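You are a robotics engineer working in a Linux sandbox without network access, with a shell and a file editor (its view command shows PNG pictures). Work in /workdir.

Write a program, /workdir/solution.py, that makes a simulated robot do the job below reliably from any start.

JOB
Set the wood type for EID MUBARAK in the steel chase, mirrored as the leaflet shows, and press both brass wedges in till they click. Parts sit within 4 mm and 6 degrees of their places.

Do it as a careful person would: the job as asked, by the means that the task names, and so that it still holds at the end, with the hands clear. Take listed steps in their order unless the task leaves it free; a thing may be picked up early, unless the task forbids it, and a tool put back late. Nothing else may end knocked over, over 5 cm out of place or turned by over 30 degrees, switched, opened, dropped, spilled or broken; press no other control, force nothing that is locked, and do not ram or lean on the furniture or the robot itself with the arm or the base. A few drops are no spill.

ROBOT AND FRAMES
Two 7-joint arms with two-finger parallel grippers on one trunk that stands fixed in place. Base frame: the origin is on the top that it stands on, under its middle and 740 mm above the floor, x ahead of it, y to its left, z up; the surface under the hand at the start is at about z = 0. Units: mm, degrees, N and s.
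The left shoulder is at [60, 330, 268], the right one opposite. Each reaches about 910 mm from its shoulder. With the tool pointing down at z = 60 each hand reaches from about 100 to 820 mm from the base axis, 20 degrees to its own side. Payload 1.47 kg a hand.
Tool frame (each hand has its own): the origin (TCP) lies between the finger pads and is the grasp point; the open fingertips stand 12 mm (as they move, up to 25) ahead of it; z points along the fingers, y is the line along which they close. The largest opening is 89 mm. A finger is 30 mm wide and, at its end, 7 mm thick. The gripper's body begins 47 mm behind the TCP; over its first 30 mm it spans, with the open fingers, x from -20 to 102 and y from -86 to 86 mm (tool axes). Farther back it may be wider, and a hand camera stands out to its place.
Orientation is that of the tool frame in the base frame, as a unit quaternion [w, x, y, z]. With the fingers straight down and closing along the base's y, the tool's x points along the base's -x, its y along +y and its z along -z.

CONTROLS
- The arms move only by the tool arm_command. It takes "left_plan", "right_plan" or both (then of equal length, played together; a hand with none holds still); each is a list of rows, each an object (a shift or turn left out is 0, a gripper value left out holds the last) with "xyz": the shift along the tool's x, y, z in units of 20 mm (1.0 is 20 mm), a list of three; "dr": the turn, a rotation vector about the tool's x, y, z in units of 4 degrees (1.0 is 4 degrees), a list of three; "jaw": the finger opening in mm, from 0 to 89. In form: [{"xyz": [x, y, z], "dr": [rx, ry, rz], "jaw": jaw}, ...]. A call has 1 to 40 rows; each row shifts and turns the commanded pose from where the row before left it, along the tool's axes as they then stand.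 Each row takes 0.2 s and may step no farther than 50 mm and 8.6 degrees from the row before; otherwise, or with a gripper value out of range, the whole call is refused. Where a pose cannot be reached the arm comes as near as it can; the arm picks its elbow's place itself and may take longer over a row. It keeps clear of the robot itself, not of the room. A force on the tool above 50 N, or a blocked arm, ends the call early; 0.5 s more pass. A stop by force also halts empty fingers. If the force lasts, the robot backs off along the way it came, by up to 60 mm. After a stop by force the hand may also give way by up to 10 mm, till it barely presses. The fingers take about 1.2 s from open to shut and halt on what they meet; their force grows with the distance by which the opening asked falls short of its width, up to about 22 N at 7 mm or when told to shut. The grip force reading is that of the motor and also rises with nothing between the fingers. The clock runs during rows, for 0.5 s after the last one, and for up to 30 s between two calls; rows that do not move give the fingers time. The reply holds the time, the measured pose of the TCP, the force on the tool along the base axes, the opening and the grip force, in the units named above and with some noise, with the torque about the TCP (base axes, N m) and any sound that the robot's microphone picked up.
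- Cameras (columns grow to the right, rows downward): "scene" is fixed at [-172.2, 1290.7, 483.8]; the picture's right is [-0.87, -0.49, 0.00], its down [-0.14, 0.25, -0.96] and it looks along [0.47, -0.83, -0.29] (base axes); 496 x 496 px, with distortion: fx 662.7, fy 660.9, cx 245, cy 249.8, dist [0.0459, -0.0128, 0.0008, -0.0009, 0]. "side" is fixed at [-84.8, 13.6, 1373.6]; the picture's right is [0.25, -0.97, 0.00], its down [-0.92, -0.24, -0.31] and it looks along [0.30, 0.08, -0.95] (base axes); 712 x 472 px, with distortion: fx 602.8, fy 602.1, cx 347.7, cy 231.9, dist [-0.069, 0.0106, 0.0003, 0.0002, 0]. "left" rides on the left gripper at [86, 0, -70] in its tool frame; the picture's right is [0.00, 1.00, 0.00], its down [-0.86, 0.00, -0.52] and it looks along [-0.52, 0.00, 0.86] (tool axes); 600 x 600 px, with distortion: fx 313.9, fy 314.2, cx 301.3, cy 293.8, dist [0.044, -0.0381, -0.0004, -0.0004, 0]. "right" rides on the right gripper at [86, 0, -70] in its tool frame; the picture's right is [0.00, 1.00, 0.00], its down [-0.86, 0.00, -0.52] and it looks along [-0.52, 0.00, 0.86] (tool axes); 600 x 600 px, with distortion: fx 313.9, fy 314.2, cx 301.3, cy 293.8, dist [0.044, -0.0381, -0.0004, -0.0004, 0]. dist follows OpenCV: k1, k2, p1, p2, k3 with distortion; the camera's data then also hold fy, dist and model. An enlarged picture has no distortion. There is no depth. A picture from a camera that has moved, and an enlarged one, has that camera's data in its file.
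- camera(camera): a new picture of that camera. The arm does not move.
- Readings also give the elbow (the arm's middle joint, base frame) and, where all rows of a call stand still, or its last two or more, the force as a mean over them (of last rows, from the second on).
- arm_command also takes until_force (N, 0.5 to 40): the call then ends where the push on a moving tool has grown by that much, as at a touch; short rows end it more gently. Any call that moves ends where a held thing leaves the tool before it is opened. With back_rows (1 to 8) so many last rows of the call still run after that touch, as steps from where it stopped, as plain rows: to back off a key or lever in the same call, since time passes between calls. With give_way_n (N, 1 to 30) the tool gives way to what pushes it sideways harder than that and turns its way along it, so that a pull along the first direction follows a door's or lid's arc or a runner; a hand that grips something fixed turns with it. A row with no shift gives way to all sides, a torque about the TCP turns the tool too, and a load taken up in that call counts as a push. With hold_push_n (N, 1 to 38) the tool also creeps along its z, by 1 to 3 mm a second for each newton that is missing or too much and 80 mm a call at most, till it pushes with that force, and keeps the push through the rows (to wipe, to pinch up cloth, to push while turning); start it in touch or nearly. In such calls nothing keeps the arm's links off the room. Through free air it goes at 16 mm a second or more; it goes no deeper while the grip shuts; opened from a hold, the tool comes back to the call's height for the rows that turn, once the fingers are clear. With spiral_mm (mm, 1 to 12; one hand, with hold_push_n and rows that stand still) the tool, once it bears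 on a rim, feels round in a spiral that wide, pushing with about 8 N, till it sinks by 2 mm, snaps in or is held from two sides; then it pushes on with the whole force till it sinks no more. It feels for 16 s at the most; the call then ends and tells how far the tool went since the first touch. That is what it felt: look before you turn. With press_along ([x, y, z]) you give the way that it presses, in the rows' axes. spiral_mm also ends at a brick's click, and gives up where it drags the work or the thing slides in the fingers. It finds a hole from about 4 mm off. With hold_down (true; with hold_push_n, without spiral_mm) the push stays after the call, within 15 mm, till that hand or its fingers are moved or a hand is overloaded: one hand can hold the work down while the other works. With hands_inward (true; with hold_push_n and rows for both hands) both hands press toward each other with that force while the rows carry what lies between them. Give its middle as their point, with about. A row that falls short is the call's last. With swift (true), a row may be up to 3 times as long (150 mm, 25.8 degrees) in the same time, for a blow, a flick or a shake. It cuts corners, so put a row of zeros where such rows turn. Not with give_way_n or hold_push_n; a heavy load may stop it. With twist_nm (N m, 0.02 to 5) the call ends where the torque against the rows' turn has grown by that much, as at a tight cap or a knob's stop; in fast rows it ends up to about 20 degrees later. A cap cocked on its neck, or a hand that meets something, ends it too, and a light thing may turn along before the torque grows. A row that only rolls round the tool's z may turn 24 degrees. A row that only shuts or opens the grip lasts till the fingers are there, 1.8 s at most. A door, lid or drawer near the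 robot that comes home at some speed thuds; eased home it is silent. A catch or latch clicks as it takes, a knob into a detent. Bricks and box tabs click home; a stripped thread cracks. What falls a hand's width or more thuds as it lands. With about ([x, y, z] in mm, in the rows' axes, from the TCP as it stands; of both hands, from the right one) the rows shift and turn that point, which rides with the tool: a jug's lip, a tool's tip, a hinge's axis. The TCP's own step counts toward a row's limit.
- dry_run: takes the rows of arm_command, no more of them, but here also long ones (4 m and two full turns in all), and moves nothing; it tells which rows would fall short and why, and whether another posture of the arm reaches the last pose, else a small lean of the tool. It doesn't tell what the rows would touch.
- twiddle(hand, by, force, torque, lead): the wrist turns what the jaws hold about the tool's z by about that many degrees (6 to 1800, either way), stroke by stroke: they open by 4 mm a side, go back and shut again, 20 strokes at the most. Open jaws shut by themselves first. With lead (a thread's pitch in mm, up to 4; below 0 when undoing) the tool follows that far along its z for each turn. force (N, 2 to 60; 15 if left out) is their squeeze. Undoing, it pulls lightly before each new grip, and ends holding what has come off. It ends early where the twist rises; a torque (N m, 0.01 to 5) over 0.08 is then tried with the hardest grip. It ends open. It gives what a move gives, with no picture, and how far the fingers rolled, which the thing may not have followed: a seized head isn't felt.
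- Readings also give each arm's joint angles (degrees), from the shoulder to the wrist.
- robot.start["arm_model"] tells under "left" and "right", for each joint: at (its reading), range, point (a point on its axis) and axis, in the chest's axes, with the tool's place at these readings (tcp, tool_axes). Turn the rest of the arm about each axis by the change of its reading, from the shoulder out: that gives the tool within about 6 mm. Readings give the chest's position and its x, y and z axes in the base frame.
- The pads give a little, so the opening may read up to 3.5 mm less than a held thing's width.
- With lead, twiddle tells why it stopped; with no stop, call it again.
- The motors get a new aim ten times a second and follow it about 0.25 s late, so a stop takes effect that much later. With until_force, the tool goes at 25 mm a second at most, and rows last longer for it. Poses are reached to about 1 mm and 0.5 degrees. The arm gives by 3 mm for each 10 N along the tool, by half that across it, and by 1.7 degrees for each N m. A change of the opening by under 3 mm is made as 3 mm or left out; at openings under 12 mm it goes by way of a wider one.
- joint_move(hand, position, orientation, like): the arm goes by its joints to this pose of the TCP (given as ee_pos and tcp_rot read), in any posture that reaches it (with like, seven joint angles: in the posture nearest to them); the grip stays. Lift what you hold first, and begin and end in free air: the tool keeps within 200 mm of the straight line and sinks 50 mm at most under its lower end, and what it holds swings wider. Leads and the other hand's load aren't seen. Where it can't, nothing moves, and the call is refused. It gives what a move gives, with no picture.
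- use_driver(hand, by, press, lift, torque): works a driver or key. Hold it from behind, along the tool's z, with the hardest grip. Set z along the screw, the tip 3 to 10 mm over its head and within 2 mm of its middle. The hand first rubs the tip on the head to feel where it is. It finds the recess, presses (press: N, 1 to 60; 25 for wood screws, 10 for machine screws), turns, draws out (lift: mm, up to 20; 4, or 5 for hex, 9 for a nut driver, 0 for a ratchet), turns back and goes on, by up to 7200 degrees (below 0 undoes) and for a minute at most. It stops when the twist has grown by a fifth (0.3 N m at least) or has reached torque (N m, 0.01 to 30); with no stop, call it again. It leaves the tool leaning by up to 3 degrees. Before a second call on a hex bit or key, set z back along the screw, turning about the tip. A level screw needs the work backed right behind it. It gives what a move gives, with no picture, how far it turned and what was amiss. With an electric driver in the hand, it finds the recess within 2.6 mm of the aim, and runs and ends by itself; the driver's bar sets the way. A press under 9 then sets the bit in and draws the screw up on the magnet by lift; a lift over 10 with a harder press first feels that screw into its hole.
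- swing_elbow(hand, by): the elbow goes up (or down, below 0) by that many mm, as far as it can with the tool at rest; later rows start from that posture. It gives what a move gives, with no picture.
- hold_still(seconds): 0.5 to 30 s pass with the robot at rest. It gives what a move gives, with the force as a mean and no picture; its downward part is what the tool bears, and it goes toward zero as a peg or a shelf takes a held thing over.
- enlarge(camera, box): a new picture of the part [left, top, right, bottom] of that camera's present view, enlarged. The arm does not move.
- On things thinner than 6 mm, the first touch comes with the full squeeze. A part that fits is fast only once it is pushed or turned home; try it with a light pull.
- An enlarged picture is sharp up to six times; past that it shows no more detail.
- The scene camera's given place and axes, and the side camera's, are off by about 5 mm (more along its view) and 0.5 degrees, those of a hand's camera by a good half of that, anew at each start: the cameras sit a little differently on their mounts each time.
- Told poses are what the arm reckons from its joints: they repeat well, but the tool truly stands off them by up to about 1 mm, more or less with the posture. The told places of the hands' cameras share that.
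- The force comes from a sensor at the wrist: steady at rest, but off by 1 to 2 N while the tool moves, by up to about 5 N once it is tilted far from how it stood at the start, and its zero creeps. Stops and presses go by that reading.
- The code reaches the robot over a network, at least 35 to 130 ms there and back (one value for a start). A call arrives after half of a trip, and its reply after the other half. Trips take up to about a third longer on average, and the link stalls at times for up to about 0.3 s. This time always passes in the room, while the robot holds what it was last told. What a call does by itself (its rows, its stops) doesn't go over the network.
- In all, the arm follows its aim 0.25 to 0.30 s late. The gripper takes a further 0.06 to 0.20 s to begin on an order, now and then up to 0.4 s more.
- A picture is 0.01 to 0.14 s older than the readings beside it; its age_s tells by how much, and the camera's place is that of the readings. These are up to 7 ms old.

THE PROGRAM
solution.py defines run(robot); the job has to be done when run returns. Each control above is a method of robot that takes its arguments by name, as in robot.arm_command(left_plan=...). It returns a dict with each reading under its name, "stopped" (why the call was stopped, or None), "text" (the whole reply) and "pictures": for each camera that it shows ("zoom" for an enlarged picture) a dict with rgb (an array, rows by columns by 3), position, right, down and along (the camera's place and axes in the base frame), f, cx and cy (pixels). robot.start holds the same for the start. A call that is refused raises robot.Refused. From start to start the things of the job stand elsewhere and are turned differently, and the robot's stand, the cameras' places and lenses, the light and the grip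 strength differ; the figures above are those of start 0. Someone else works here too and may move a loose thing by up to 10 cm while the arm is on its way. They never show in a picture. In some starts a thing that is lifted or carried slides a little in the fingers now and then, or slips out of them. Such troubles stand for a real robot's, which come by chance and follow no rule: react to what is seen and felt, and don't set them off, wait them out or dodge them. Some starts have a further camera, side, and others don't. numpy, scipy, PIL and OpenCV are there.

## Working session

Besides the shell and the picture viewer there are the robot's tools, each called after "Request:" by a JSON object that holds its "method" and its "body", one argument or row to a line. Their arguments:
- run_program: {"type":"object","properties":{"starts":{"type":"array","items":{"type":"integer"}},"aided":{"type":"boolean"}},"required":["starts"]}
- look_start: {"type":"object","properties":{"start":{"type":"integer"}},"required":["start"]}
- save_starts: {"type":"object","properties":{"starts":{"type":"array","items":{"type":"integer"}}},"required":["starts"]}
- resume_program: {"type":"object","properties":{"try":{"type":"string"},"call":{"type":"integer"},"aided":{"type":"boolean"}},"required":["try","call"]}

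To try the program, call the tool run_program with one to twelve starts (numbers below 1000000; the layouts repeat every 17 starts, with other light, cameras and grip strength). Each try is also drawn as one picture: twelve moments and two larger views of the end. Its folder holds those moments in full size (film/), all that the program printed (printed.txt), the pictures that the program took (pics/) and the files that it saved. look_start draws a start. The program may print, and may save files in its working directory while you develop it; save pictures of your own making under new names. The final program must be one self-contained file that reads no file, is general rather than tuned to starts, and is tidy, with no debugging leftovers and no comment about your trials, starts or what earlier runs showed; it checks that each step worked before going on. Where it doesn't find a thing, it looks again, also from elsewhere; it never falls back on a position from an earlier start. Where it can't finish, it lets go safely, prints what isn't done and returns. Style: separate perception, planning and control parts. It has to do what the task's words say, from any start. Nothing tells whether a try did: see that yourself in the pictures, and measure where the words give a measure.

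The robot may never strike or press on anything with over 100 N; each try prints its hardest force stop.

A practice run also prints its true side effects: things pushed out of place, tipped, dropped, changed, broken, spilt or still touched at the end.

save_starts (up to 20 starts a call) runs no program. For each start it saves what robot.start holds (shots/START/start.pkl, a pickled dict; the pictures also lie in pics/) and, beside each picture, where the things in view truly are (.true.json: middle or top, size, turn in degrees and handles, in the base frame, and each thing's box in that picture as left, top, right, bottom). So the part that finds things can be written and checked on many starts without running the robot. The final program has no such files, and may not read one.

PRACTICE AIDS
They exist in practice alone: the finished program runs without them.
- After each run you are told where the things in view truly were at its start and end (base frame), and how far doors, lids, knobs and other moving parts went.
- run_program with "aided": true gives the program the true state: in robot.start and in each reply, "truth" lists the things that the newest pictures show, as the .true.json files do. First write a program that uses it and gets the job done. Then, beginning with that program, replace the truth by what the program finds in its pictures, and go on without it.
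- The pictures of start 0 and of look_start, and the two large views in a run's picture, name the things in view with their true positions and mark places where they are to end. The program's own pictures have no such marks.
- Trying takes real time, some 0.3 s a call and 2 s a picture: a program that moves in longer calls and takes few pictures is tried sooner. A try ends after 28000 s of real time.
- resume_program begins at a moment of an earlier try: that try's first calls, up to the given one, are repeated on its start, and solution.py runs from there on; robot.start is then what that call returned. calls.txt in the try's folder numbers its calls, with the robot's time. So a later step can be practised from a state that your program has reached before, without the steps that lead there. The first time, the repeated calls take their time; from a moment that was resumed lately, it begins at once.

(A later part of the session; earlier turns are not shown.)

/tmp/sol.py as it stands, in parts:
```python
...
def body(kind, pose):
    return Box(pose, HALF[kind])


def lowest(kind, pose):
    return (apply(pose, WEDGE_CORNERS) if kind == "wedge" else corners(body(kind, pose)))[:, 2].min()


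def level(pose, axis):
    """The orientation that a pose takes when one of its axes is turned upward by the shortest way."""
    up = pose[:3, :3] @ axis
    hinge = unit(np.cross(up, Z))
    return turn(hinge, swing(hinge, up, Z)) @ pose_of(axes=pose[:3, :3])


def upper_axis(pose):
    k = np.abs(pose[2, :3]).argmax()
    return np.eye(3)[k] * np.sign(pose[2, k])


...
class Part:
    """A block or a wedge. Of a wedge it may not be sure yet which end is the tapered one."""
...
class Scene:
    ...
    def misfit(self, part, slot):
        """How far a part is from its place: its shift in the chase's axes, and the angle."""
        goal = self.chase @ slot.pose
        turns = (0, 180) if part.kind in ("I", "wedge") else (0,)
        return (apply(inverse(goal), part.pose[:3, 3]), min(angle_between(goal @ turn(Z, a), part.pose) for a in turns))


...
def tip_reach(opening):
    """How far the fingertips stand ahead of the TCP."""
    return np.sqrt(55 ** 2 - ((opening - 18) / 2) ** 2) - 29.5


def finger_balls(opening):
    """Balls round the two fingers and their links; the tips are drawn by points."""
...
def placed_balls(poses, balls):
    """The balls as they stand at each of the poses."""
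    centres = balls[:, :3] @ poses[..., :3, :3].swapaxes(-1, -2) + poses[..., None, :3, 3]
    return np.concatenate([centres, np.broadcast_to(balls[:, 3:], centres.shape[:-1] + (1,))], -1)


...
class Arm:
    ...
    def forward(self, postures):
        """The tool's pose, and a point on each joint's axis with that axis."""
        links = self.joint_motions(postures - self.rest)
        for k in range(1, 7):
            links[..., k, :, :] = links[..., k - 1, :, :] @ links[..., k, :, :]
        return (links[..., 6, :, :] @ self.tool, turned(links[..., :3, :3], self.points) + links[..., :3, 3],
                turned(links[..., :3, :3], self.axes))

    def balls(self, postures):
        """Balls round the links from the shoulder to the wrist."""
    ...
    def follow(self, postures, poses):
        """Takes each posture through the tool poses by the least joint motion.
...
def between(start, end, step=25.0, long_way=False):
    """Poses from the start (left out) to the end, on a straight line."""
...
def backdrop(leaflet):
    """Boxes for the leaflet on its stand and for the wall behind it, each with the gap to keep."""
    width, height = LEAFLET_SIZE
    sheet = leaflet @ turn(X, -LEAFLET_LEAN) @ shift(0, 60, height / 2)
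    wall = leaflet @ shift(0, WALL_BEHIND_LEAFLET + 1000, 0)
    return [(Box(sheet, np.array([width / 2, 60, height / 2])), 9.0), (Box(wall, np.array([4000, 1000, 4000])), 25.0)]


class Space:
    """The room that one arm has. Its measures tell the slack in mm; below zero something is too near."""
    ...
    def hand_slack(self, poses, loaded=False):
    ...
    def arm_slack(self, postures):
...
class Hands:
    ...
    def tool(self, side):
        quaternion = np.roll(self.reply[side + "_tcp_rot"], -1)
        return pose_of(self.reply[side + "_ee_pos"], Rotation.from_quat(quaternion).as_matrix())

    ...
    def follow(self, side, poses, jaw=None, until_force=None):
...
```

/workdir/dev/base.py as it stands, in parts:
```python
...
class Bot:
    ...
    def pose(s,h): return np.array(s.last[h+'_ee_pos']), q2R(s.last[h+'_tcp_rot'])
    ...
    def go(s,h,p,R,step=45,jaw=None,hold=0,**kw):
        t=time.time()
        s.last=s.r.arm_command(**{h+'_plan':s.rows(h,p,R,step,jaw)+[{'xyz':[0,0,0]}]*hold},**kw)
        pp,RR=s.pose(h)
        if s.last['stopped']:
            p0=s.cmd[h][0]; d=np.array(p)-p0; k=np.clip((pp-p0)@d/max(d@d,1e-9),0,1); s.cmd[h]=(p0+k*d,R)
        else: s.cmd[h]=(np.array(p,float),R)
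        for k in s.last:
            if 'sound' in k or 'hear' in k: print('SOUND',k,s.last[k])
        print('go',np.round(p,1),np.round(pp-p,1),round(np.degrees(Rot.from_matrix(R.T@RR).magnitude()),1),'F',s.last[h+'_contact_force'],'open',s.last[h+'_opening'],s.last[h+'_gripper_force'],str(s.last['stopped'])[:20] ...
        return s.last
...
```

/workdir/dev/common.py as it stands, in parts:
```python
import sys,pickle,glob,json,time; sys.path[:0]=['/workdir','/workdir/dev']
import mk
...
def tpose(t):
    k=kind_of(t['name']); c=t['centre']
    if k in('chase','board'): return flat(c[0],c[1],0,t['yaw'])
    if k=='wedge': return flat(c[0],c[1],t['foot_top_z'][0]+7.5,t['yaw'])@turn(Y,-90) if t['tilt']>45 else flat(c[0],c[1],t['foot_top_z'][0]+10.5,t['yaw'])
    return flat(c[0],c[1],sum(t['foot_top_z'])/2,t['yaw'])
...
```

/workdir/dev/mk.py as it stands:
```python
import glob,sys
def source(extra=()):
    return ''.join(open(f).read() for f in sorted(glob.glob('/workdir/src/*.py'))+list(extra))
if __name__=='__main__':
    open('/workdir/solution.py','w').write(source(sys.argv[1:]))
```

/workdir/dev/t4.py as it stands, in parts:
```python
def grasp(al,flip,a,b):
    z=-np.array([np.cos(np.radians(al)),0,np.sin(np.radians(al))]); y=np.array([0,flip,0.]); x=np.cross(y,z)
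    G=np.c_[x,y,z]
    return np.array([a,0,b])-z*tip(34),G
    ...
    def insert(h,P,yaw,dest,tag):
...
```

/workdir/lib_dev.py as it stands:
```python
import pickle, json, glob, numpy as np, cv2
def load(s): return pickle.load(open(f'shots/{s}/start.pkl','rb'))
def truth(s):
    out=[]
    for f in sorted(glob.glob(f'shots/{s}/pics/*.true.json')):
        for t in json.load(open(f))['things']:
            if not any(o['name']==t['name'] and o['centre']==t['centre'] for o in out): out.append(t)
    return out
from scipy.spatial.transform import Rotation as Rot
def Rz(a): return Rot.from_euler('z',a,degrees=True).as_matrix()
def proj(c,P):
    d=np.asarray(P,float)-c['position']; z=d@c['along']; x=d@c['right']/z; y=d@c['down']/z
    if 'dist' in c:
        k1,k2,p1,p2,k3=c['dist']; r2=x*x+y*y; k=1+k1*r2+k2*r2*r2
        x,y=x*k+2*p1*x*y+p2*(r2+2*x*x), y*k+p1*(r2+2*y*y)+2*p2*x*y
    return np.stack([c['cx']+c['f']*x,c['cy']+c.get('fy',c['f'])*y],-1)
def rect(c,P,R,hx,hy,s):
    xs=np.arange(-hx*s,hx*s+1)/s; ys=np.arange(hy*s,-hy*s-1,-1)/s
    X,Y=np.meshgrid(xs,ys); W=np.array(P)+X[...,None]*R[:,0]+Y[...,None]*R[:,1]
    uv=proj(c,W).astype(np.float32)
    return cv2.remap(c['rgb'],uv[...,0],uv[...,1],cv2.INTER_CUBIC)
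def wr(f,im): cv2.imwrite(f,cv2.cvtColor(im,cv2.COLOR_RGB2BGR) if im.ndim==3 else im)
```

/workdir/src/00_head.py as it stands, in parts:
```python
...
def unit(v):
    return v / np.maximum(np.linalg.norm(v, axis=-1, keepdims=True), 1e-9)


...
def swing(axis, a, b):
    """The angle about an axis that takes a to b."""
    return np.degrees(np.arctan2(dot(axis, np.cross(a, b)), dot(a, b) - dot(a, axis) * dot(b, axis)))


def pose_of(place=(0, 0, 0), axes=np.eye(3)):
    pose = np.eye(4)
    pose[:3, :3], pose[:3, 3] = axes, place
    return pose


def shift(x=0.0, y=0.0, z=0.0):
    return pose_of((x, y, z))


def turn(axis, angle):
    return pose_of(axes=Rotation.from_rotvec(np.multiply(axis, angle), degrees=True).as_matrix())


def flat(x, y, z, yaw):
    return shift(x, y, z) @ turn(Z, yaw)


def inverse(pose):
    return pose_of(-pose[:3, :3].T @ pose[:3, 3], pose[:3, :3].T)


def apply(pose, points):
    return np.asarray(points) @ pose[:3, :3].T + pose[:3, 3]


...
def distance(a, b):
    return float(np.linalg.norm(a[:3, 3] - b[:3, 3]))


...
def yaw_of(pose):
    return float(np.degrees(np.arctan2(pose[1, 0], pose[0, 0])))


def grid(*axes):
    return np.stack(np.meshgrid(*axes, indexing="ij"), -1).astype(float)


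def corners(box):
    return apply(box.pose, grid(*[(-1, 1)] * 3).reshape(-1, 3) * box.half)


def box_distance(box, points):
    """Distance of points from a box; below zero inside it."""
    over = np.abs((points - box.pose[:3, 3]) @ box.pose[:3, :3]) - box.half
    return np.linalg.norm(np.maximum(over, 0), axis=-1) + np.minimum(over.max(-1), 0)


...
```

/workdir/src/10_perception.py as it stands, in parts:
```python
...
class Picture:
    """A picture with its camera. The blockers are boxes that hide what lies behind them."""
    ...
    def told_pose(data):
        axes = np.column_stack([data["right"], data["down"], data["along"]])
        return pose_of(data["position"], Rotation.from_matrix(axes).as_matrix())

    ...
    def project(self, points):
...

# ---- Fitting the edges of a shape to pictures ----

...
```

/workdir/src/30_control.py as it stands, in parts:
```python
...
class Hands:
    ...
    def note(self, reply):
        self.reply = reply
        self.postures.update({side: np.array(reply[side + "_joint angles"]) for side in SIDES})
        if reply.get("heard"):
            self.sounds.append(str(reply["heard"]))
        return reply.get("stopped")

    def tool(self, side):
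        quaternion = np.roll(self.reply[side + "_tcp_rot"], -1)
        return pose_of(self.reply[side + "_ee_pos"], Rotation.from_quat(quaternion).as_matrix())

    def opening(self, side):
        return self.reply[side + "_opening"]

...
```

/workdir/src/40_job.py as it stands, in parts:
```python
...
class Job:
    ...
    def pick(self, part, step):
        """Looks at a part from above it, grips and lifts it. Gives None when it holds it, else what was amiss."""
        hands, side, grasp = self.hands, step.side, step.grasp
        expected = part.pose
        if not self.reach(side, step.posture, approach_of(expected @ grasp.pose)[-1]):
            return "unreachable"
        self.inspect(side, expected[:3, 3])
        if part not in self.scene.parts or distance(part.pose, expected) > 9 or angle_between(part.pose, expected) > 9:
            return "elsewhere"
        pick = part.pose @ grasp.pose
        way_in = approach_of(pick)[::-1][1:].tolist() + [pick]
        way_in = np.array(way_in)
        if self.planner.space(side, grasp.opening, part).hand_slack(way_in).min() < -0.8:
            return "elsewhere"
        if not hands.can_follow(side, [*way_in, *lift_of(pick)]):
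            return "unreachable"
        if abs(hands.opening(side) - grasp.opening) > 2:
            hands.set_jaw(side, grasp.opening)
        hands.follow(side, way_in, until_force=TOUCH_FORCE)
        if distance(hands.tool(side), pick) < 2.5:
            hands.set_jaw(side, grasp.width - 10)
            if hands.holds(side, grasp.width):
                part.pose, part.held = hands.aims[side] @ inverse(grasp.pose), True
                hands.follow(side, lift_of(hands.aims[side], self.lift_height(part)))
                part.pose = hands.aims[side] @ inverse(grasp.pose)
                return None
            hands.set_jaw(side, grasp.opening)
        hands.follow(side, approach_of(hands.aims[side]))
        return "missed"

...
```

```bash
cd /workdir && cat > dev/wrap.py <<'EOF'


# ---------------- development wrapper ----------------
import pickle as _pickle, time as _time, traceback as _tb, zlib as _zlib, os as _os
_LOG = [None]; _T = [0.0, 0]
def _show(p): return '(%.1f %.1f %.1f yaw %.1f tilt %.1f)' % (*p[:3, 3], yaw_of(p), np.degrees(np.arccos(np.clip(p[2, 2], -1, 1))))
def _fmt(a):
    if isinstance(a, Part): return '%s%s%s' % (a.kind, '' if a.sure else '?', _show(a.pose))
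    if isinstance(a, Step): return 'Step(%.1f %s %s final=%s g=%s open %.0f goal %s)' % (a.cost, a.side, a.key[1], a.final, np.round(a.grasp.pose[:3, 3], 1), a.grasp.opening, _show(a.goal))
    if isinstance(a, Slot): return 'slot:' + a.kind
    if isinstance(a, Picture): return 'pic'
    if isinstance(a, np.ndarray):
        if a.shape == (4, 4): return _show(a)
        return str(np.round(a, 1).tolist()) if a.size <= 7 else 'arr%s' % (a.shape,)
    if isinstance(a, (list, tuple)): return '[%s]' % ' '.join(map(_fmt, a)) if len(a) <= 4 else 'list%d' % len(a)
    if callable(a): return 'fn'
    if isinstance(a, float): return '%.2f' % a
    return str(a)[:90]
def log(*a):
    if _LOG[0]: _LOG[0].write('%4d %6.1f %s\n' % (_T[1], _T[0], ' '.join(x if isinstance(x, str) else _fmt(x) for x in a))); _LOG[0].flush()
_depth = [0]
def _trace(cls, name, before=False):
    f = getattr(cls, name)
    def g(self, *a, **k):
        if before: log('  ' * _depth[0] + '> ' + name, *a)
        t = _time.process_time(); _depth[0] += 1
        try: r = f(self, *a, **k)
        finally: _depth[0] -= 1
        log('  ' * _depth[0] + '< ' + name, *a, '=>', r, '[%.1fs]' % (_time.process_time() - t), _show(self.chase) if name == 'follow_chase' and r else '')
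        return r
    setattr(cls, name, g)
for _n in ('fill', 'press', 'take_step', 'survey', 'study_wedge', 'search', 'put_aside', 'check', 'find'):
    if hasattr(Job, _n): _trace(Job, _n, True)
for _c, _ns in ((Job, ('pick', 'put', 'travel', 'carry', 'sits', 'find_leaflet')), (Planner, ('next_step', 'pressing')), (Hands, ('calibrate',)),
                (Scene, ('follow_chase', 'follow_part', 'identify', 'find_taper', 'follow_held', 'misfit'))):
    for _n in _ns:
        if hasattr(_c, _n): _trace(_c, _n)
class _Recorder:
    def __init__(s, robot, out):
        s._r, s._f = robot, out and open(out, 'wb'); s.start, s.Refused = robot.start, robot.Refused
        s._save(('start', {}, robot.start))
    def _save(s, item):
        if s._f: _pickle.dump(_zlib.compress(_pickle.dumps(item), 1), s._f); s._f.flush()
    def __getattr__(s, name):
        def call(**k):
            try: r = getattr(s._r, name)(**k)
            except s.Refused as e:
                log('    REFUSED', name, str(e)[:300]); s._save((name, k, str(e))); raise
            _T[0] = r.get('t', _T[0]); _T[1] += 1; s._save((name, k, r))
            side = k.get('hand') or ('left' if 'left_plan' in k else 'right')
            if name in ('arm_command', 'joint_move'):
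                rows = k.get(side + '_plan', [])
                log('      .', name[:3], side, 'n=%d' % len(rows), 'jaw=%s' % rows[0]['jaw'] if rows and 'jaw' in rows[0] else '', str(r[side + '_ee_pos']), 'o=%s' % r[side + '_opening'],
                    'F', str(r[side + '_contact_force']), 'q', str([round(x) for x in r[side + '_joint angles']]), 'STOP ' + str(r['stopped'])[:110] if r.get('stopped') else '', 'HEARD ' + str(r['heard']) if r.get('heard') else '')
            elif name == 'dry_run':
                if any('short' in x for x in r): log('      . dry', r['text'][:400])
            else: log('      .', name, str(k))
            return r
        return call
_run = run
def run(robot, out='rec.pkl', logname='log.txt'):
    _LOG[0] = open(logname, 'w'); _T[:] = 0.0, 0; t = _time.time()
    try: _run(_Recorder(robot, out))
    except Exception:
        log(_tb.format_exc()); print(_tb.format_exc()[-1500:])
    print('sim %.0f s, real %.0f s, %d calls' % (_T[0], _time.time() - t, _T[1]))
EOF
cat > dev/mock.py <<'EOF'
import sys,pickle,time,os; sys.path[:0]=['/workdir','/workdir/dev']
import mk
_f='/tmp/solw%d.py'%os.getpid(); open(_f,'w').write(mk.source(['/workdir/dev/wrap.py'])); sys.path.insert(0,'/tmp')
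solw=__import__('solw%d'%os.getpid()); globals().update({k:v for k,v in vars(solw).items() if not k.startswith('__')})
from lib_dev import load,truth,wr
np.set_printoptions(suppress=True,precision=2,linewidth=200)
def kind_of(n):
    w=n.split()
    return 'wedge' if 'wedge' in n else 'chase' if 'chase' in n else 'board' if 'board' in n else 'leaflet' if 'leaflet' in n else w[1].upper() if w[0]=='letter' else w[0]
def tpose(t):
    k=kind_of(t['name']); c=t['centre']
    if k in('chase','board'): return flat(c[0],c[1],0,t['yaw'])
    if k=='wedge':
        p=flat(c[0],c[1],0,t['yaw'])@turn(Y,-t['tilt'])
    else: p=flat(c[0],c[1],0,t['yaw'])@turn(Y,t['tilt'])
    return shift(z=max(t['foot_top_z'][0],0)-lowest(k,p))@p
TEX={}
for k,o in GLYPHS.items():
    c=np.zeros((400,400),np.uint8); cv2.fillPoly(c,[np.int32((np.array(p)[:,::-1]+20)*10*16) for p in o],1,shift=4); TEX[k]=c
from scipy.spatial import ConvexHull
WPL=np.unique(np.round(ConvexHull(WEDGE_CORNERS).equations,5),axis=0)
def box_planes(c,h): return np.array([(*(s*np.eye(3)[k]),-(s*c[k]+h[k])) for k in range(3) for s in(1,-1)])
class Refused(Exception): pass
class Mock:
    Refused=Refused
    def __init__(s,layout,seed=0,slip=0,moves=0):
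        s.rng=np.random.default_rng(seed+layout*1000); st=load(layout); s.st=st; s.slip,s.moves=slip,moves
        s.arms={h:Arm(st,h) for h in SIDES}; s.q={h:np.array(st[h+'_joint angles']) for h in SIDES}; s.open={h:88.8 for h in SIDES}
        s.aim={h:s.arms[h].forward(s.q[h])[0] for h in SIDES}; s.t=0; s.held={}; s.events=[]; s.snapped=[]
        T=truth(layout); s.parts=[Part(kind_of(t['name']),tpose(t)) for t in T if kind_of(t['name']) in HALF]
        s.chase=[tpose(t) for t in T if kind_of(t['name'])=='chase'][0]; s.boards=[tpose(t) for t in T if kind_of(t['name'])=='board']
        s.leaflet=pickle.load(open('/workdir/dev/leafs.pkl','rb'))[layout]
        for p in s.parts:
            if not s.floor(p)>lowest(p.kind,p.pose)-3: p.pose=shift(z=-lowest(p.kind,p.pose))@p.pose
        for k in HALF:
            while [p.kind for p in s.parts].count(k)<[x.kind for x in SLOTS].count(k):
                p=Part(k,flat(0,0,7.5,0)@turn(Y,-90) if k=='wedge' else flat(0,0,11.5,0)); s.parts.append(p); s.throw(p,s.chase[:3,3],400); s.events.append('made up '+k)
        s.told={h:inverse(s.aim[h])@Picture.told_pose(st['pictures'][h]) for h in SIDES}
        s.mount={h:shift(*s.rng.normal(0,2.2,3))@s.told[h]@turn(s.rng.normal(0,.17,3),1) for h in SIDES}
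        s.start=dict(st); s.start['pictures']=dict(st['pictures']); 
        for h in SIDES: s.start['pictures'][h]=s.render(h)
    def throw(s,p,near,r,up=None):
        for _ in range(500):
            x=np.r_[near[:2]+s.rng.uniform(-r,r,2),0]
            l=apply(inverse(s.leaflet),x)
            if np.linalg.norm(x[:2]-near[:2])<r and l[1]<-35 and x[0]>130 and min(np.linalg.norm(x[:2]-a.shoulder[:2]) for a in s.arms.values())>110 and all(box_distance(b,x+5*Z)>28 for b in s.boxes(p)): break
        R=turn(Z,s.rng.uniform(-180,180))@(level(p.pose,upper_axis(p.pose) if up is None else up))
        p.pose=shift(*x)@R; p.pose=shift(z=-lowest(p.kind,p.pose))@p.pose
    def boxes(s,without=None):
        return [body(p.kind,p.pose) for p in s.parts if p is not without and p not in [x[0] for x in s.held.values()]]+[Box(b@shift(z=4),BOARD_HALF) for b in s.boards]+[Box(s.chase@shift(z=7.5),CHASE_HALF)]
    def floor(s,p):
        pts=apply(p.pose,WEDGE_CORNERS) if p.kind=='wedge' else corners(body(p.kind,p.pose)); pts=pts[pts[:,2]<pts[:,2].min()+4]
        l=apply(inverse(s.chase),pts); f=0
        if (np.abs(l[:,:2])<CHASE_HALF[:2]).all(1).any():
            f=15
            for L in LINES:
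                if (np.abs(l[:,0])<L.half_length+1.2).all() and (np.abs(l[:,1]-L.y)<18.8).all(): f=5+1.4*(p.kind=='wedge' and p not in s.snapped)
        for b in s.boards:
            if (np.abs(apply(inverse(b),pts)[:,:2])<BOARD_HALF[:2]).all(1).any(): f=max(f,8)
        for o in s.parts:
            if o is not p and (box_distance(body(o.kind,o.pose),pts*(1,1,0)+o.pose[2,3]*Z)<-.9).any() and o.pose[2,3]<p.pose[2,3]-2: f=max(f,corners(body(o.kind,o.pose))[:,2].max())
        return f
    def render(s,h,box=None):
        d=dict(s.st['pictures'][h]); tool=s.arms[h].forward(s.q[h])[0]; T=tool@s.told[h]; C=tool@s.mount[h]
        d.update(position=T[:3,3],right=T[:3,0],down=T[:3,1],along=T[:3,2])
        if box is not None:
            k=600/(box[2]-box[0]); d.update(f=d['f']*k,cx=(d['cx']-box[0]+.5)*k-.5,cy=(d['cy']-box[1]+.5)*k-.5); d.pop('dist',0); d.pop('fy',0)
        d['rgb']=np.zeros((600,600,3),np.uint8); P=Picture(d,C)
        uv=grid(np.arange(600),np.arange(600))[...,::-1]; xy=(uv-P.centre)/P.focal
        if 'dist' in d:
            x0=xy
            for _ in range(3): r2=np.sum(xy**2,-1,keepdims=True); xy=x0/(1+r2*(P.dist[0]+P.dist[1]*r2))
        D=(np.dstack([xy,np.ones((600,600))])@C[:3,:3].T).astype(np.float32); e=C[:3,3]
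        zb=np.where(D[...,2]<-1e-3,-e[2]/np.minimum(D[...,2],-1e-3),1e5); W=e+D*zb[...,None]
        img=np.array([165,150,115.],np.float32)*(1+.03*np.sin(W[...,0]/4))[...,None]; img[apply(inverse(s.leaflet),W)[...,1]>130]=140
        def roi(pose,half):
            c=corners(Box(pose,half))
            if ((c-e)@C[:3,2]).max()<5: return None
            if ((c-e)@C[:3,2]).min()<5: return np.s_[:,:]
            u=P.project(c); a=np.maximum(u.min(0)-12,0).astype(int); b=np.minimum(u.max(0)+12,600).astype(int)
            return np.s_[a[1]:b[1],a[0]:b[0]] if (b>a).all() else None
        def solid(pose,planes,r,col,mask=None):
            if r is None: return
            o=apply(inverse(pose),e); dd=D[r]@pose[:3,:3]; den=dd@planes[:,:3].T; t=-(planes[:,:3]@o+planes[:,3])/np.where(np.abs(den)<1e-9,1e-9,den)
            tin=np.where(den<0,t,-1e9); k=tin.argmax(-1); tin=tin.max(-1); hit=(tin<np.where(den>=0,t,1e9).min(-1))&(tin>1)&(tin<zb[r])
            L=o+dd*tin[...,None]
            if mask is not None: hit&=mask(L)
            sh=.72+.28*(planes[:,:3]@pose[:3,:3].T@unit(np.array([.2,.15,1])))
            c=col(L[hit]) if callable(col) else np.array(col)
            img[r][hit]=c*sh[k[hit]][:,None]; zb[r][hit]=tin[hit]
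        def bx(pose,c,h,col,mask=None): solid(pose,box_planes(np.array(c),np.array(h)),roi(pose@shift(*c),np.array(h)),col,mask)
        for b in s.boards: bx(b,(0,0,4),BOARD_HALF,(72,84,98))
        steel,bed=(85,88,90),(105,70,48); c=s.chase; bx(c,(0,0,2.5),(130,68,2.5),(100,105,112))
        for g in(1,-1):
            bx(c,(0,g*62.15,7.5),(130,5.85,7.5),steel); bx(c,(g*124.3,0,7.5),(5.7,68,7.5),steel); bx(c,(0,g*51.3,7.5),(118.6,5.2,7.5),bed)
            for L in LINES: bx(c,(g*(118.6+L.half_length+.5)/2,L.y,7.5),((118.6-L.half_length-.5)/2,18.2,7.5),bed)
        bx(c,(0,0,7.5),(118.6,9.9,7.5),bed)
        def paper(L):
            v=np.ones(len(L))
            for a,b,c_,d_,sh in LEAFLET_PRINT: v[(L[:,0]>a)&(L[:,0]<b)&(L[:,2]>c_)&(L[:,2]<d_)]=sh
            return v[:,None]*np.array([215,215,208])
        bx(s.leaflet@turn(X,-30),(0,1,155),(210,1,155),paper)
        for p in s.parts:
            r=roi(p.pose,HALF[p.kind])
            if p.kind=='wedge': solid(p.pose,WPL,r,(150,115,22)); continue
            solid(p.pose,box_planes(-Z,HALF[p.kind]-Z),r,(160,130,80))
            for z in(9.9,10.4,11,11.5): solid(p.pose,box_planes(Z*z,HALF[p.kind]*(1,1,.001)),r,(35,32,32),lambda L:TEX[p.kind][tuple(np.clip((L[...,k]+20)*10,0,399).astype(int) for k in(0,1))]>0)
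        o=s.open[h]; tip=tip_reach(o)
        for g in(1,-1): bx(tool,(0,g*(o/2+3.5),tip-20),(15,3.5,20),(25,25,25)); bx(tool,(0,g*(o/2+20),tip-45),(10,10,22),(20,20,20))
        bx(tool,(0,0,-100),(20,55,52),(130,130,130))
        d['rgb']=np.clip(cv2.GaussianBlur(img,(0,0),.8)+s.rng.normal(0,2,img.shape),0,255).astype(np.uint8); return d
    def reply(s,**k):
        r={'t':s.t,'stopped':None,'text':''}
        for h in SIDES:
            T=s.arms[h].forward(s.q[h])[0]; r.update({h+'_ee_pos':np.round(T[:3,3],1).tolist(),h+'_tcp_rot':np.roll(Rotation.from_matrix(T[:3,:3]).as_quat(),1).tolist(),h+'_opening':round(s.open[h],1),h+'_joint angles':s.q[h].tolist(),h+'_contact_force':[0,0,0],h+'_gripper_force':0})
        r.update(k); return r
    def event(s,*a): s.events.append(' '.join(map(str,a))); log('!!!! MOCK',*map(str,a))
    def place(s,h,q):
        s.q[h]=q; T=s.arms[h].forward(q)[0]; o=SIDES[1-SIDES.index(h)]
        if h in s.held: p,rel=s.held[h]; p.pose=T@rel
        ob=np.vstack([s.arms[o].column,s.arms[o].balls(s.q[o]),placed_balls(s.arms[o].forward(s.q[o])[0],BODY_BALLS),MAST_BALLS])
        sp=Space(s.arms[h],[(b,0) for b,_ in backdrop(s.leaflet)],s.boxes(),ob,s.open[h])
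        a,b=sp.hand_slack(T[None])[0],sp.arm_slack(q)
        return min(a+1.8,b+15)
    def poses(s,h,rows):
        T=s.aim[h]
        for r in rows:
            x,d=np.array(r.get('xyz',(0,0,0)))*20.,np.array(r.get('dr',(0,0,0)))*4.
            if np.linalg.norm(x)>50.01 or np.linalg.norm(d)>8.61: raise Refused('row too long')
            T=T@shift(*x)@turn(d,1); yield T
    def dry_run(s,**k):
        (n,rows),=k.items(); h=n[:-5]
        return {'text':''} if s.arms[h].follow(s.q[h][None],list(s.poses(h,rows)))[1][0] else {h+' hand would fall short':1,'text':'short'}
    def jaw(s,h,o):
        T=s.arms[h].forward(s.q[h])[0]; s.t+=abs(o-s.open[h])/70
        if h in s.held:
            if o>s.open[h]:
                p,_=s.held.pop(h); up=upper_axis(p.pose); p.pose=shift(*p.pose[:3,3])@level(p.pose,up); p.pose=shift(z=s.floor(p)-lowest(p.kind,p.pose))@p.pose; s.open[h]=o
            return
        if o<s.open[h]:
            for p in s.parts:
                rel=inverse(T)@p.pose; k=np.abs(rel[1,:3]).argmax(); w=2*HALF[p.kind][k]
                if abs(rel[0,3])<22 and abs(rel[1,3])<s.open[h]/2 and -8<rel[2,3]<tip_reach(w)+14 and o<w:
                    log('     mock grip',p.kind,'off',rel[1,3],'angle',float(np.degrees(np.arccos(abs(rel[1,k])))))
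                    ax=rel[:3,k]*np.sign(rel[1,k]); hinge=unit(np.cross(ax,Y)); rel=shift(rel[0,3],0,rel[2,3])@turn(hinge,swing(hinge,ax,Y))@pose_of(axes=rel[:3,:3])
                    s.held[h]=(p,rel); s.open[h]=w-.5; s.will=s.rng.random()<s.slip; return
        s.open[h]=o
    def trouble(s,h):
        if h in s.held and s.will and s.held[h][0].pose[2,3]>40 and s.rng.random()<.15:
            p,rel=s.held[h]; s.will=False
            if s.rng.random()<.5: s.held[h]=(p,shift(s.rng.normal(0,2),0,2.5)@shift(*rel[:3,3])@turn(Y,s.rng.normal(0,5))@pose_of(axes=rel[:3,:3])); s.event('slid',p.kind)
            else: del s.held[h]; s.open[h]-=9; s.throw(p,p.pose[:3,3],120,[Z,Z,X,-Y,-Z][s.rng.integers(5)]); s.event('dropped',p.kind,upper_axis(p.pose))
        if s.moves and s.rng.random()<.004:
            c=[p for p in s.parts if not s.floor(p) in(5,6.4) and p not in [x[0] for x in s.held.values()]]
            if c: p=c[s.rng.integers(len(c))]; s.throw(p,p.pose[:3,3],100); s.moves-=1; s.event('moved',p.kind)
    def arm_command(s,until_force=None,**k):
        (n,rows),=k.items(); h=n[:-5]; worst=99; stop=None; heard=None
        if not 1<=len(rows)<=40: raise Refused('rows')
        for r,T in zip(rows,list(s.poses(h,rows))):
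            if 'jaw' in r: s.jaw(h,r['jaw'])
            s.t+=max(.2,distance(T,s.aim[h])/25 if until_force else 0)
            for T in between(s.aim[h],T,1 if until_force else 15):
                way,ok=s.arms[h].follow(s.q[h][None],[T]); q0=s.q[h]
                if not ok[0]: s.event('IK short',h); stop='short'; break
                w=s.place(h,way[0,0]); down=T[2,3]<s.aim[h][2,3]-.01
                if s.open[h]<3:
                    for p in s.parts:
                        if p.kind=='wedge' and box_distance(body('wedge',p.pose),placed_balls(T,finger_balls(0))[:,:3]).min()<-1:
                            w=99
                            if p not in s.snapped: s.snapped.append(p); heard='a snap'; p.pose=shift(z=-1.4)@p.pose
                            else: stop='force'
                if until_force and down and h in s.held and lowest(s.held[h][0].kind,s.held[h][0].pose)<s.floor(s.held[h][0])-1.5: stop='force'
                if stop: s.place(h,q0); break
                worst=min(worst,w); s.aim[h]=T
            if stop: break
            s.trouble(h)
        if worst<0 and not s.open[h]<3: s.event('CLASH row',h,round(worst,1))
        s.t+=.6; return s.reply(stopped=stop,heard=heard)
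    def joint_move(s,hand,position,orientation,like):
        h=hand; T=pose_of(position,Rotation.from_quat(np.roll(orientation,-1)).as_matrix()); way,ok=s.arms[h].follow(np.array([like]),[T,T])
        if not ok[0]: raise Refused('unreachable')
        q0,q1=s.q[h],way[0,-1]; worst=min(s.place(h,q0+(q1-q0)*a) for a in np.linspace(0,1,int(np.abs(q1-q0).max()/4)+2)); s.aim[h]=T; s.t+=np.abs(q1-q0).max()/46+1
        if worst<0: s.event('CLASH joint',h,round(worst,1))
        s.trouble(h); return s.reply()
    def camera(s,camera): s.t+=.1; s.npic+=1; return s.reply(pictures={camera:s.render(camera) if camera in SIDES else s.st['pictures'][camera]})
    def enlarge(s,camera,box): s.t+=.1; s.npic+=1; return s.reply(pictures={'zoom':s.render(camera,box)})
    npic=0
    def verdict(s):
        sc=Scene(); sc.chase=s.chase; n=0
        for sl in SLOTS: n+=any(p.kind==sl.kind and np.linalg.norm(sc.misfit(p,sl)[0])<4 and sc.misfit(p,sl)[1]<6 for p in s.parts)
        return '%d/14 set, %d snapped, %d pics; %s'%(n,len(s.snapped),s.npic,'; '.join(s.events))
if __name__=='__main__':
    os.makedirs('/tmp/mock',exist_ok=True)
    o=dict(a.split('=') for a in sys.argv[1:] if '=' in a)
    for L in [int(a) for a in sys.argv[1:] if '=' not in a]:
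        m=Mock(L,int(o.get('seed',0)),float(o.get('slip',0)),int(o.get('moves',0))); print('== layout',L); run(m,'/tmp/mock/rec%d.pkl'%L if 'rec' in o else None,'/tmp/mock/log%d.txt'%L); print(m.verdict(),flush=True)
EOF
cat > /tmp/a.py <<'EOF'
import sys; sys.path.insert(0,'/workdir/dev')
from mock import *
t=time.time(); m=Mock(0); print(time.time()-t,m.events)
wr('/tmp/a.png',np.hstack([m.start['pictures']['right']['rgb'],m.st['pictures']['right']['rgb']]))
EOF
python3 /tmp/a.py
```

```text
0.48308444023132324 []
```

View /tmp/a.png

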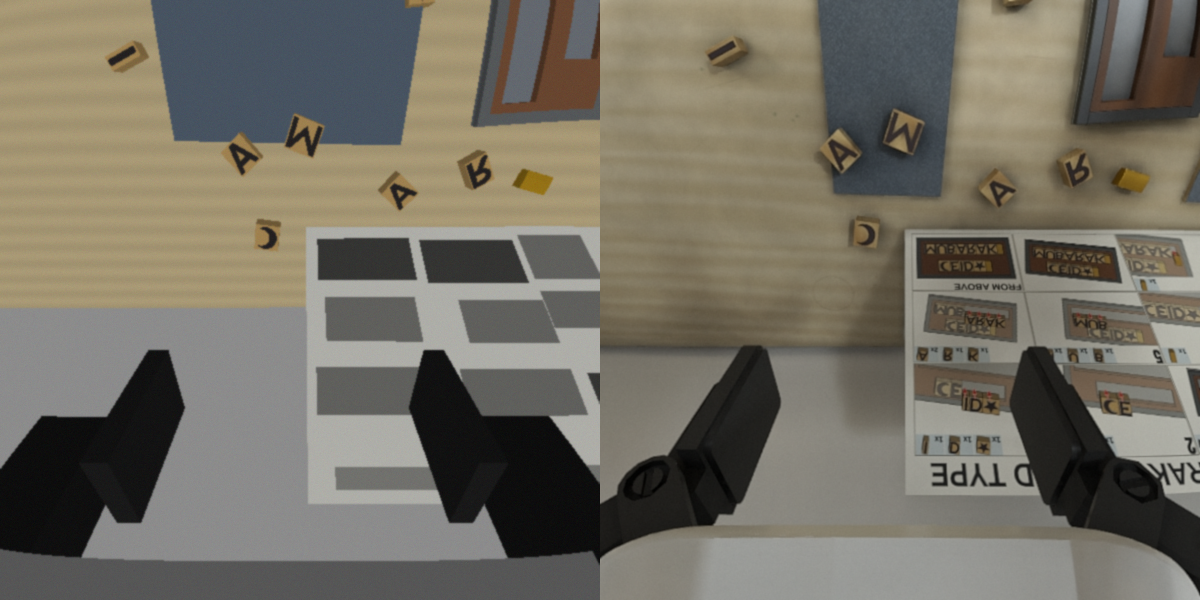

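```bash
cd /workdir && timeout 560 python3 dev/mock.py 0; head -150 /tmp/mock/log0.txt | cut -c1-220
```

```text
== layout 0
^
  File "/tmp/solw2241.py", line 1834, in take_step
    if not self.put(part, step, slot):
           ~~~~~~~~^^^^^^^^^^^^^^^^^^
  File "/tmp/solw2241.py", line 1943, in g
    try: r = f(self, *a, **k)
             ~^^^^^^^^^^^^^^^
  File "/tmp/solw2241.py", line 1770, in put
    if not hands.holds(side, step.grasp.width) or not self.carry(side, part, above, entry):
                                                      ~~~~~~~~~~^^^^^^^^^^^^^^^^^^^^^^^^^^
  File "/tmp/solw2241.py", line 1943, in g
    try: r = f(self, *a, **k)
             ~^^^^^^^^^^^^^^^
  File "/tmp/solw2241.py", line 1597, in carry
    cost, poses = space.level_route(hands.postures[side], hands.aims[side], above, between(above, put))
                  ~~~~~~~~~~~~~~~~~^^^^^^^^^^^^^^^^^^^^^^^^^^^^^^^^^^^^^^^^^^^^^^^^^^^^^^^^^^^^^^^^^^^^
  File "/tmp/solw2241.py", line 1127, in level_route
    poses = between(start, goal, 34, long_way)
  File "/tmp/solw2241.py", line 1032, in between
    twist = turn_vector(end @ start.T)
  File "/tmp/solw2241.py", line 64, in turn_vector
    return Rotation.from_matrix(axes[..., :3, :3]).as_rotvec(degrees=True)
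           ~~~~~~~~~~~~~~~~~~~~^^^^^^^^^^^^^^^^^^^
  File "scipy/spatial/transform/_rotation.pyx", line 1143, in scipy.spatial.transform._rotation.Rotation.from_matrix
ValueError: Non-positive determinant (left-handed or null coordinate frame) in rotation matrix 0: [[164152.55 -22128.37  27221.42]
 [135114.54 -18214.69  22406.14]
 [ 46111.77  -6216.32   7647.74]].

sim 28 s, real 16 s, 34 calls
0/14 set, 0 snapped, 21 pics; 
   0    0.0 > survey
   0    0.0     < calibrate left [{'position': array([267.9, 298.4, 418. ]), 'right': array([0., 1., 0.]), 'down': array([ 0] => True [0.0s] 
   0    0.0     < calibrate right [{'position': array([375.6, -26.8, 408. ]), 'right': array([0., 1., 0.]), 'down': array([ 0] => True [0.0s] 
   0    0.0   < find_leaflet => [pic pic] [1.1s] 
   0    0.0   < follow_chase pic => True [0.5s] (264.5 226.1 0.6 yaw 4.0 tilt 0.2)
   1    0.1       . enlarge {'camera': 'left', 'box': [420, 102, 558, 240]}
   1    0.1   < follow_chase pic => False [0.0s] 
   1    0.1   < identify pic True [340.5, 524.9, 11.0] => None [0.4s] 
   2    0.2       . enlarge {'camera': 'left', 'box': [213, 201, 331, 319]}
   2    0.2   < follow_chase pic => True [0.0s] (264.3 226.0 0.6 yaw 4.1 tilt 0.2)
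   2    0.2   < identify pic True [457.6, 256.6, 11.0] => None [0.4s] 
   3    0.3       . enlarge {'camera': 'left', 'box': [310, 202, 432, 324]}
   3    0.3   < follow_chase pic => False [0.0s] 
   3    0.3   < identify pic False [456.0, 394.0, 26.0] => None [0.1s] 
   3    0.3   < identify pic False [434.0, 390.0, 26.0] => None [0.1s] 
   4    0.4       . enlarge {'camera': 'left', 'box': [0, 247, 114, 361]}
   4    0.4   < follow_chase pic => False [0.0s] 
   4    0.4   < identify pic False [522.0, -66.0, 26.0] => None [0.1s] 
   4    0.4   < identify pic False [588.0, -28.0, 26.0] => None [0.0s] 
   5    0.5       . enlarge {'camera': 'left', 'box': [0, 164, 130, 294]}
   5    0.5   < follow_chase pic => False [0.0s] 
   5    0.5   < identify pic False [408.0, -26.0, 26.0] => None [0.1s] 
   5    0.5   < identify pic False [436.0, -90.0, 26.0] => None [0.1s] 
   5    0.5   < identify pic False [408.0, -52.0, 26.0] => None [0.1s] 
   5    0.5   < identify pic False [400.0, 22.0, 26.0] => None [0.1s] 
   6    0.6       . enlarge {'camera': 'left', 'box': [153, 192, 277, 316]}
   6    0.6   < follow_chase pic => True [0.0s] (264.2 226.3 0.7 yaw 4.0 tilt 0.2)
   6    0.6   < identify pic False [442.0, 182.0, 26.0] => None [0.2s] 
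   7    0.7       . enlarge {'camera': 'left', 'box': [269, 75, 417, 223]}
   7    0.7   < follow_chase pic => True [0.0s] (264.3 226.0 0.6 yaw 4.1 tilt 0.1)
   7    0.7   < identify pic False [314.0, 346.0, 26.0] => None [0.2s] 
   7    0.7   < identify pic False [292.0, 388.0, 26.0] => None [0.2s] 
   7    0.7   < identify pic False [372.0, 288.0, 26.0] => None [0.1s] 
   8    0.8       . enlarge {'camera': 'left', 'box': [386, 243, 500, 357]}
   8    0.8   < follow_chase pic => False [0.0s] 
   8    0.8   < identify pic False [516.0, 506.0, 26.0] => None [0.2s] 
   8    0.8   < follow_chase pic => True [0.0s] (262.9 226.3 1.3 yaw 3.9 tilt 0.2)
   9    0.9       . enlarge {'camera': 'right', 'box': [329, 123, 469, 263]}
   9    0.9   < follow_chase pic => False [0.0s] 
   9    0.9   < identify pic False [466.0, 92.0, 26.0] => None [0.2s] 
  10    1.0       . enlarge {'camera': 'right', 'box': [37, 0, 209, 172]}
  10    1.0   < follow_chase pic => False [0.0s] 
  10    1.0   < identify pic False [334.0, -200.0, 26.0] => None [0.2s] 
  10    1.0   < identify pic False [394.0, -154.0, 26.0] => None [0.1s] 
  11    1.1       . enlarge {'camera': 'right', 'box': [102, 46, 258, 202]}
  11    1.1   < follow_chase pic => False [0.0s] 
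  11    1.1   < follow_part pic A(424.2 -92.8 19.5 yaw 131.1 tilt 0.0) => True [0.0s] 
  11    1.1   < identify pic False [394.0, -154.0, 26.0] => None [0.1s] 
  11    1.1   > search arr(160, 230) fn 370 [pic pic]
  12    5.4       . joi left n=0  [120.7, 675.3, 325.8] o=88.8 F [0, 0, 0] q [-80, -25, 0, 125, 0, 80, -138]  
  12    5.4     < travel left [-80.0, -25.0, 0.0, 125.0, 0.0, 80.0, -138.3] => True [0.0s] 
  13    7.2       . joi right n=0  [163.2, -0.4, 282.0] o=88.8 F [0, 0, 0] q [61, -21, 2, 129, 14, 79, -120]  
  13    7.2     < travel right [61.2, -21.2, 2.5, 128.8, 13.8, 79.2, -120.0] (163.2 -0.4 282.0 yaw 180.0 tilt 165.8) => True [0.0s] 
  14    7.3       . camera {'camera': 'right'}
  14    7.3     < follow_chase pic => True [0.0s] (262.9 225.9 1.2 yaw 4.1 tilt 0.2)
  15    7.4       . enlarge {'camera': 'right', 'box': [299, 283, 437, 421]}
  15    7.4     < follow_chase pic => False [0.0s] 
  15    7.4     < identify pic False [276.0, 84.0, 26.0] => None [0.2s] 
  16    7.5       . enlarge {'camera': 'right', 'box': [290, 367, 416, 493]}
  16    7.5     < follow_chase pic => False [0.0s] 
  16    7.5     < follow_part pic A(466.5 93.2 11.5 yaw 140.1 tilt 0.0) => True [0.0s] 
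  16    7.5     < identify pic False [390.0, 70.0, 26.0] => None [0.1s] 
  17    9.3       . joi right n=0  [345.2, -134.2, 291.8] o=88.8 F [0, 0, 0] q [26, -22, 2, 128, 10, 79, -120]  
  18   12.6       . joi right n=0  [120.8, -675.1, 325.8] o=88.8 F [0, 0, 0] q [-80, -25, 0, 125, 0, 80, -120]  
  18   12.6     < travel right [-80.0, -25.0, 0.0, 125.0, 0.0, 80.0, -120.0] => True [0.1s] 
  19   14.2       . arm left n=5  [136.7, 575.8, 282.0] o=88.8 F [0, 0, 0] q [-77, -45, 1, 145, 4, 80, -139]  
  20   14.3       . camera {'camera': 'left'}
  20   14.3     < follow_chase pic => False [0.5s] 
  21   14.4       . enlarge {'camera': 'left', 'box': [302, 0, 508, 206]}
  21   14.4     < follow_chase pic => False [0.0s] 
  21   14.4     < identify pic False [132.0, 420.0, 26.0] => None [0.2s] 
  22   16.1       . joi left n=0  [360.4, 507.2, 282.0] o=88.8 F [0, 0, 0] q [-44, -18, 5, 126, 13, 82, -132]  
  22   16.1     < travel left [-43.8, -18.3, 5.0, 125.7, 12.7, 81.8, -132.0] (360.4 507.2 282.0 yaw -90.0 tilt 165.8) => True [0.0s] 
  23   16.2       . camera {'camera': 'left'}
  23   16.2     < follow_chase pic => True [0.0s] (264.4 226.7 0.9 yaw 4.2 tilt 0.3)
  24   18.3       . joi left n=0  [319.8, -40.7, 282.0] o=88.8 F [0, 0, 0] q [7, -8, 39, 115, 20, 72, -96]  
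  24   18.3     < travel left [6.6, -7.7, 39.2, 115.4, 20.1, 71.5, -96.0] (319.8 -40.7 282.0 yaw -135.0 tilt 165.8) => True [0.0s] 
  25   18.4       . camera {'camera': 'left'}
  25   18.4     < follow_chase pic => True [0.0s] (263.7 226.3 0.6 yaw 4.1 tilt 0.2)
  26   18.5       . enlarge {'camera': 'left', 'box': [458, 265, 600, 407]}
  26   18.5     < follow_chase pic => True [0.0s] (263.7 226.3 0.8 yaw 4.1 tilt 0.3)
  26   18.5     < identify pic False [148.0, 260.0, 26.0] => None [0.1s] 
  27   18.6       . enlarge {'camera': 'left', 'box': [205, 268, 345, 408]}
  27   18.6     < follow_chase pic => False [0.0s] 
  27   18.6     < follow_part pic M(406.2 -22.6 19.5 yaw -109.9 tilt 0.0) => True [0.0s] 
  27   18.6     < identify pic False [400.0, 66.0, 26.0] => None [0.1s] 
  27   18.6     < identify pic False [408.0, 4.0, 26.0] => None [0.1s] 
  27   18.6     < identify pic False [446.0, 68.0, 26.0] => None [0.1s] 
  27   18.6   < search arr(160, 230) fn 370 list6 => False [8.9s] 
  27   18.6   > find fn the chase
  27   18.6     > search arr(160, 230) fn 330
  27   18.6     < search arr(160, 230) fn 330 => True [0.0s] 
  27   18.6   < find fn the chase => None [0.0s] 
  27   18.6 < survey => None [21.9s] 
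  27   18.6 > fill slot:crescent
  27   18.6     < misfit crescent(524.9 -70.6 11.5 yaw 81.5 tilt 0.0) slot:crescent => [[184.2, -342.7, -6.2] 77.43] [0.0s] 
  27   18.6   < sits crescent(524.9 -70.6 11.5 yaw 81.5 tilt 0.0) slot:crescent => False [0.0s] 
  27   18.6   < next_step crescent(524.9 -70.6 11.5 yaw 81.5 tilt 0.0) (316.8 258.1 17.6 yaw 4.1 tilt 0.3) [] => Step(7.1 left (1, 0, 0) final=True g=[ 0.   0.  26.4] open 47 goal (316.8 258.1 17.6 yaw 4.1 tilt 0.3)) [0.
  27   18.6   > take_step crescent(524.9 -70.6 11.5 yaw 81.5 tilt 0.0) Step(7.1 left (1, 0, 0) final=True g=[ 0.   0.  26.4] open 47 goal (316.8 258.1 17.6 yaw 4.1 tilt 0.3)) slot:crescent
  28   20.5       . joi left n=0  [524.9, -70.6, 109.9] o=88.8 F [0, 0, 0] q [41, 30, 1, 97, -7, 46, -52]  
  28   20.5       < travel left [41.0, 30.2, 1.1, 97.5, -6.7, 46.2, -52.2] (524.9 -70.6 109.9 yaw -98.5 tilt 172.4) => True [0.0s] 
  29   20.6       . enlarge {'camera': 'left', 'box': [180, 131, 464, 415]}
  29   20.6       < follow_chase pic => False [0.0s] 
  29   20.6       < follow_part pic crescent(524.1 -70.7 11.5 yaw 82.1 tilt 0.0) => True [0.0s] 
  31   22.0       . arm left n=1 jaw=47.0 [524.9, -70.6, 109.9] o=47.0 F [0, 0, 0] q [41, 30, 1, 97, -7, 46, -52]  
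  32   25.5       . arm left n=3  [524.1, -70.7, 38.0] o=47.0 F [0, 0, 0] q [38, 41, 3, 91, -3, 48, -56]  
  32   25.5      mock grip crescent off 0.09 angle 0.51
  33   26.6       . arm left n=1 jaw=24.0 [524.1, -70.7, 38.0] o=33.5 F [0, 0, 0] q [38, 41, 3, 91, -3, 48, -56]  
  34   27.6       . arm left n=2  [524.1, -70.7, 86.9] o=33.5 F [0, 0, 0] q [40, 33, 2, 96, -5, 46, -53]  
  34   27.6     < pick crescent(526.5 -71.0 60.6 yaw 82.1 tilt 5.2) Step(7.1 left (1, 0, 0) final=True g=[ 0.   0.  26.4] open 47 goal (316.8 258.1 17.6 yaw 4.1 tilt 0.3)) => None [0.4s] 
  34   27.6 Traceback (most recent call last):
  File "/tmp/solw2241.py", line 1979, in run
    try: _run(_Recorder(robot, out))
         ~~~~^^^^^^^^^^^^^^^^^^^^^^^
  File "/tmp/solw2241.py", line 1913, in run
    job.run()
    ~~~~~~~^^
  File "/tmp/solw2241.py", line 1901, in run
    self.fill(slot)
    ~~~~~~~~~^^^^^^
  File "/tmp/solw2241.py", line 1943, in g
    try: r = f(self, *a, **k)
             ~^^^^^^^^^^^^^^^
  File "/tmp/solw2241.py", line 1872, in fill
    if self.take_step(part, step, slot) == "unreachable":
       ~~~~~~~~~~~~~~^^^^^^^^^^^^^^^^^^
  File "/tmp/solw2241.py", line 1943, in g
    try: r = f(self, *a, **k)
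             ~^^^^^^^^^^^^^^^
  File "/tmp/solw2241.py", line 1834, in take_step
    if not self.put(part, step, slot):
           ~~~~~~~~^^^^^^^^^^^^^^^^^^
  File "/tmp/solw2241.py", line 1943, in g
    try: r = f(self, *a, **k)
             ~^^^^^^^^^^^^^^^
  File "/tmp/solw2241.py", line 1770, in put
    if not hands.holds(side, step.grasp.width) or not self.carry(side, part, above, entry):
                                                      ~~~~~~~~~~^^^^^^^^^^^^^^^^^^^^^^^^^^
  File "/tmp/solw2241.py", line 1943, in g
    try: r = f(self, *a, **k)
             ~^^^^^^^^^^^^^^^
  File "/tmp/solw2241.py", line 1597, in carry
    cost, poses = space.level_route(hands.postures[side], hands.aims[side], above, between(above, put))
                  ~~~~~~~~~~~~~~~~~^^^^^^^^^^^^^^^^^^^^^^^^^^^^^^^^^^^^^^^^^^^^^^^^^^^^^^^^^^^^^^^^^^^^
  File "/tmp/solw2241.py", line 1127, in level_route
    poses = between(start, goal, 34, long_way)
  File "/tmp/solw2241.py", line 1032, in between
    twist = turn_vector(end @ start.T)
  File "/tmp/solw2241.py", line 64, in turn_vector
    return Rotation.from_matrix(axes[..., :3, :3]).as_rotvec(degrees=True)
```

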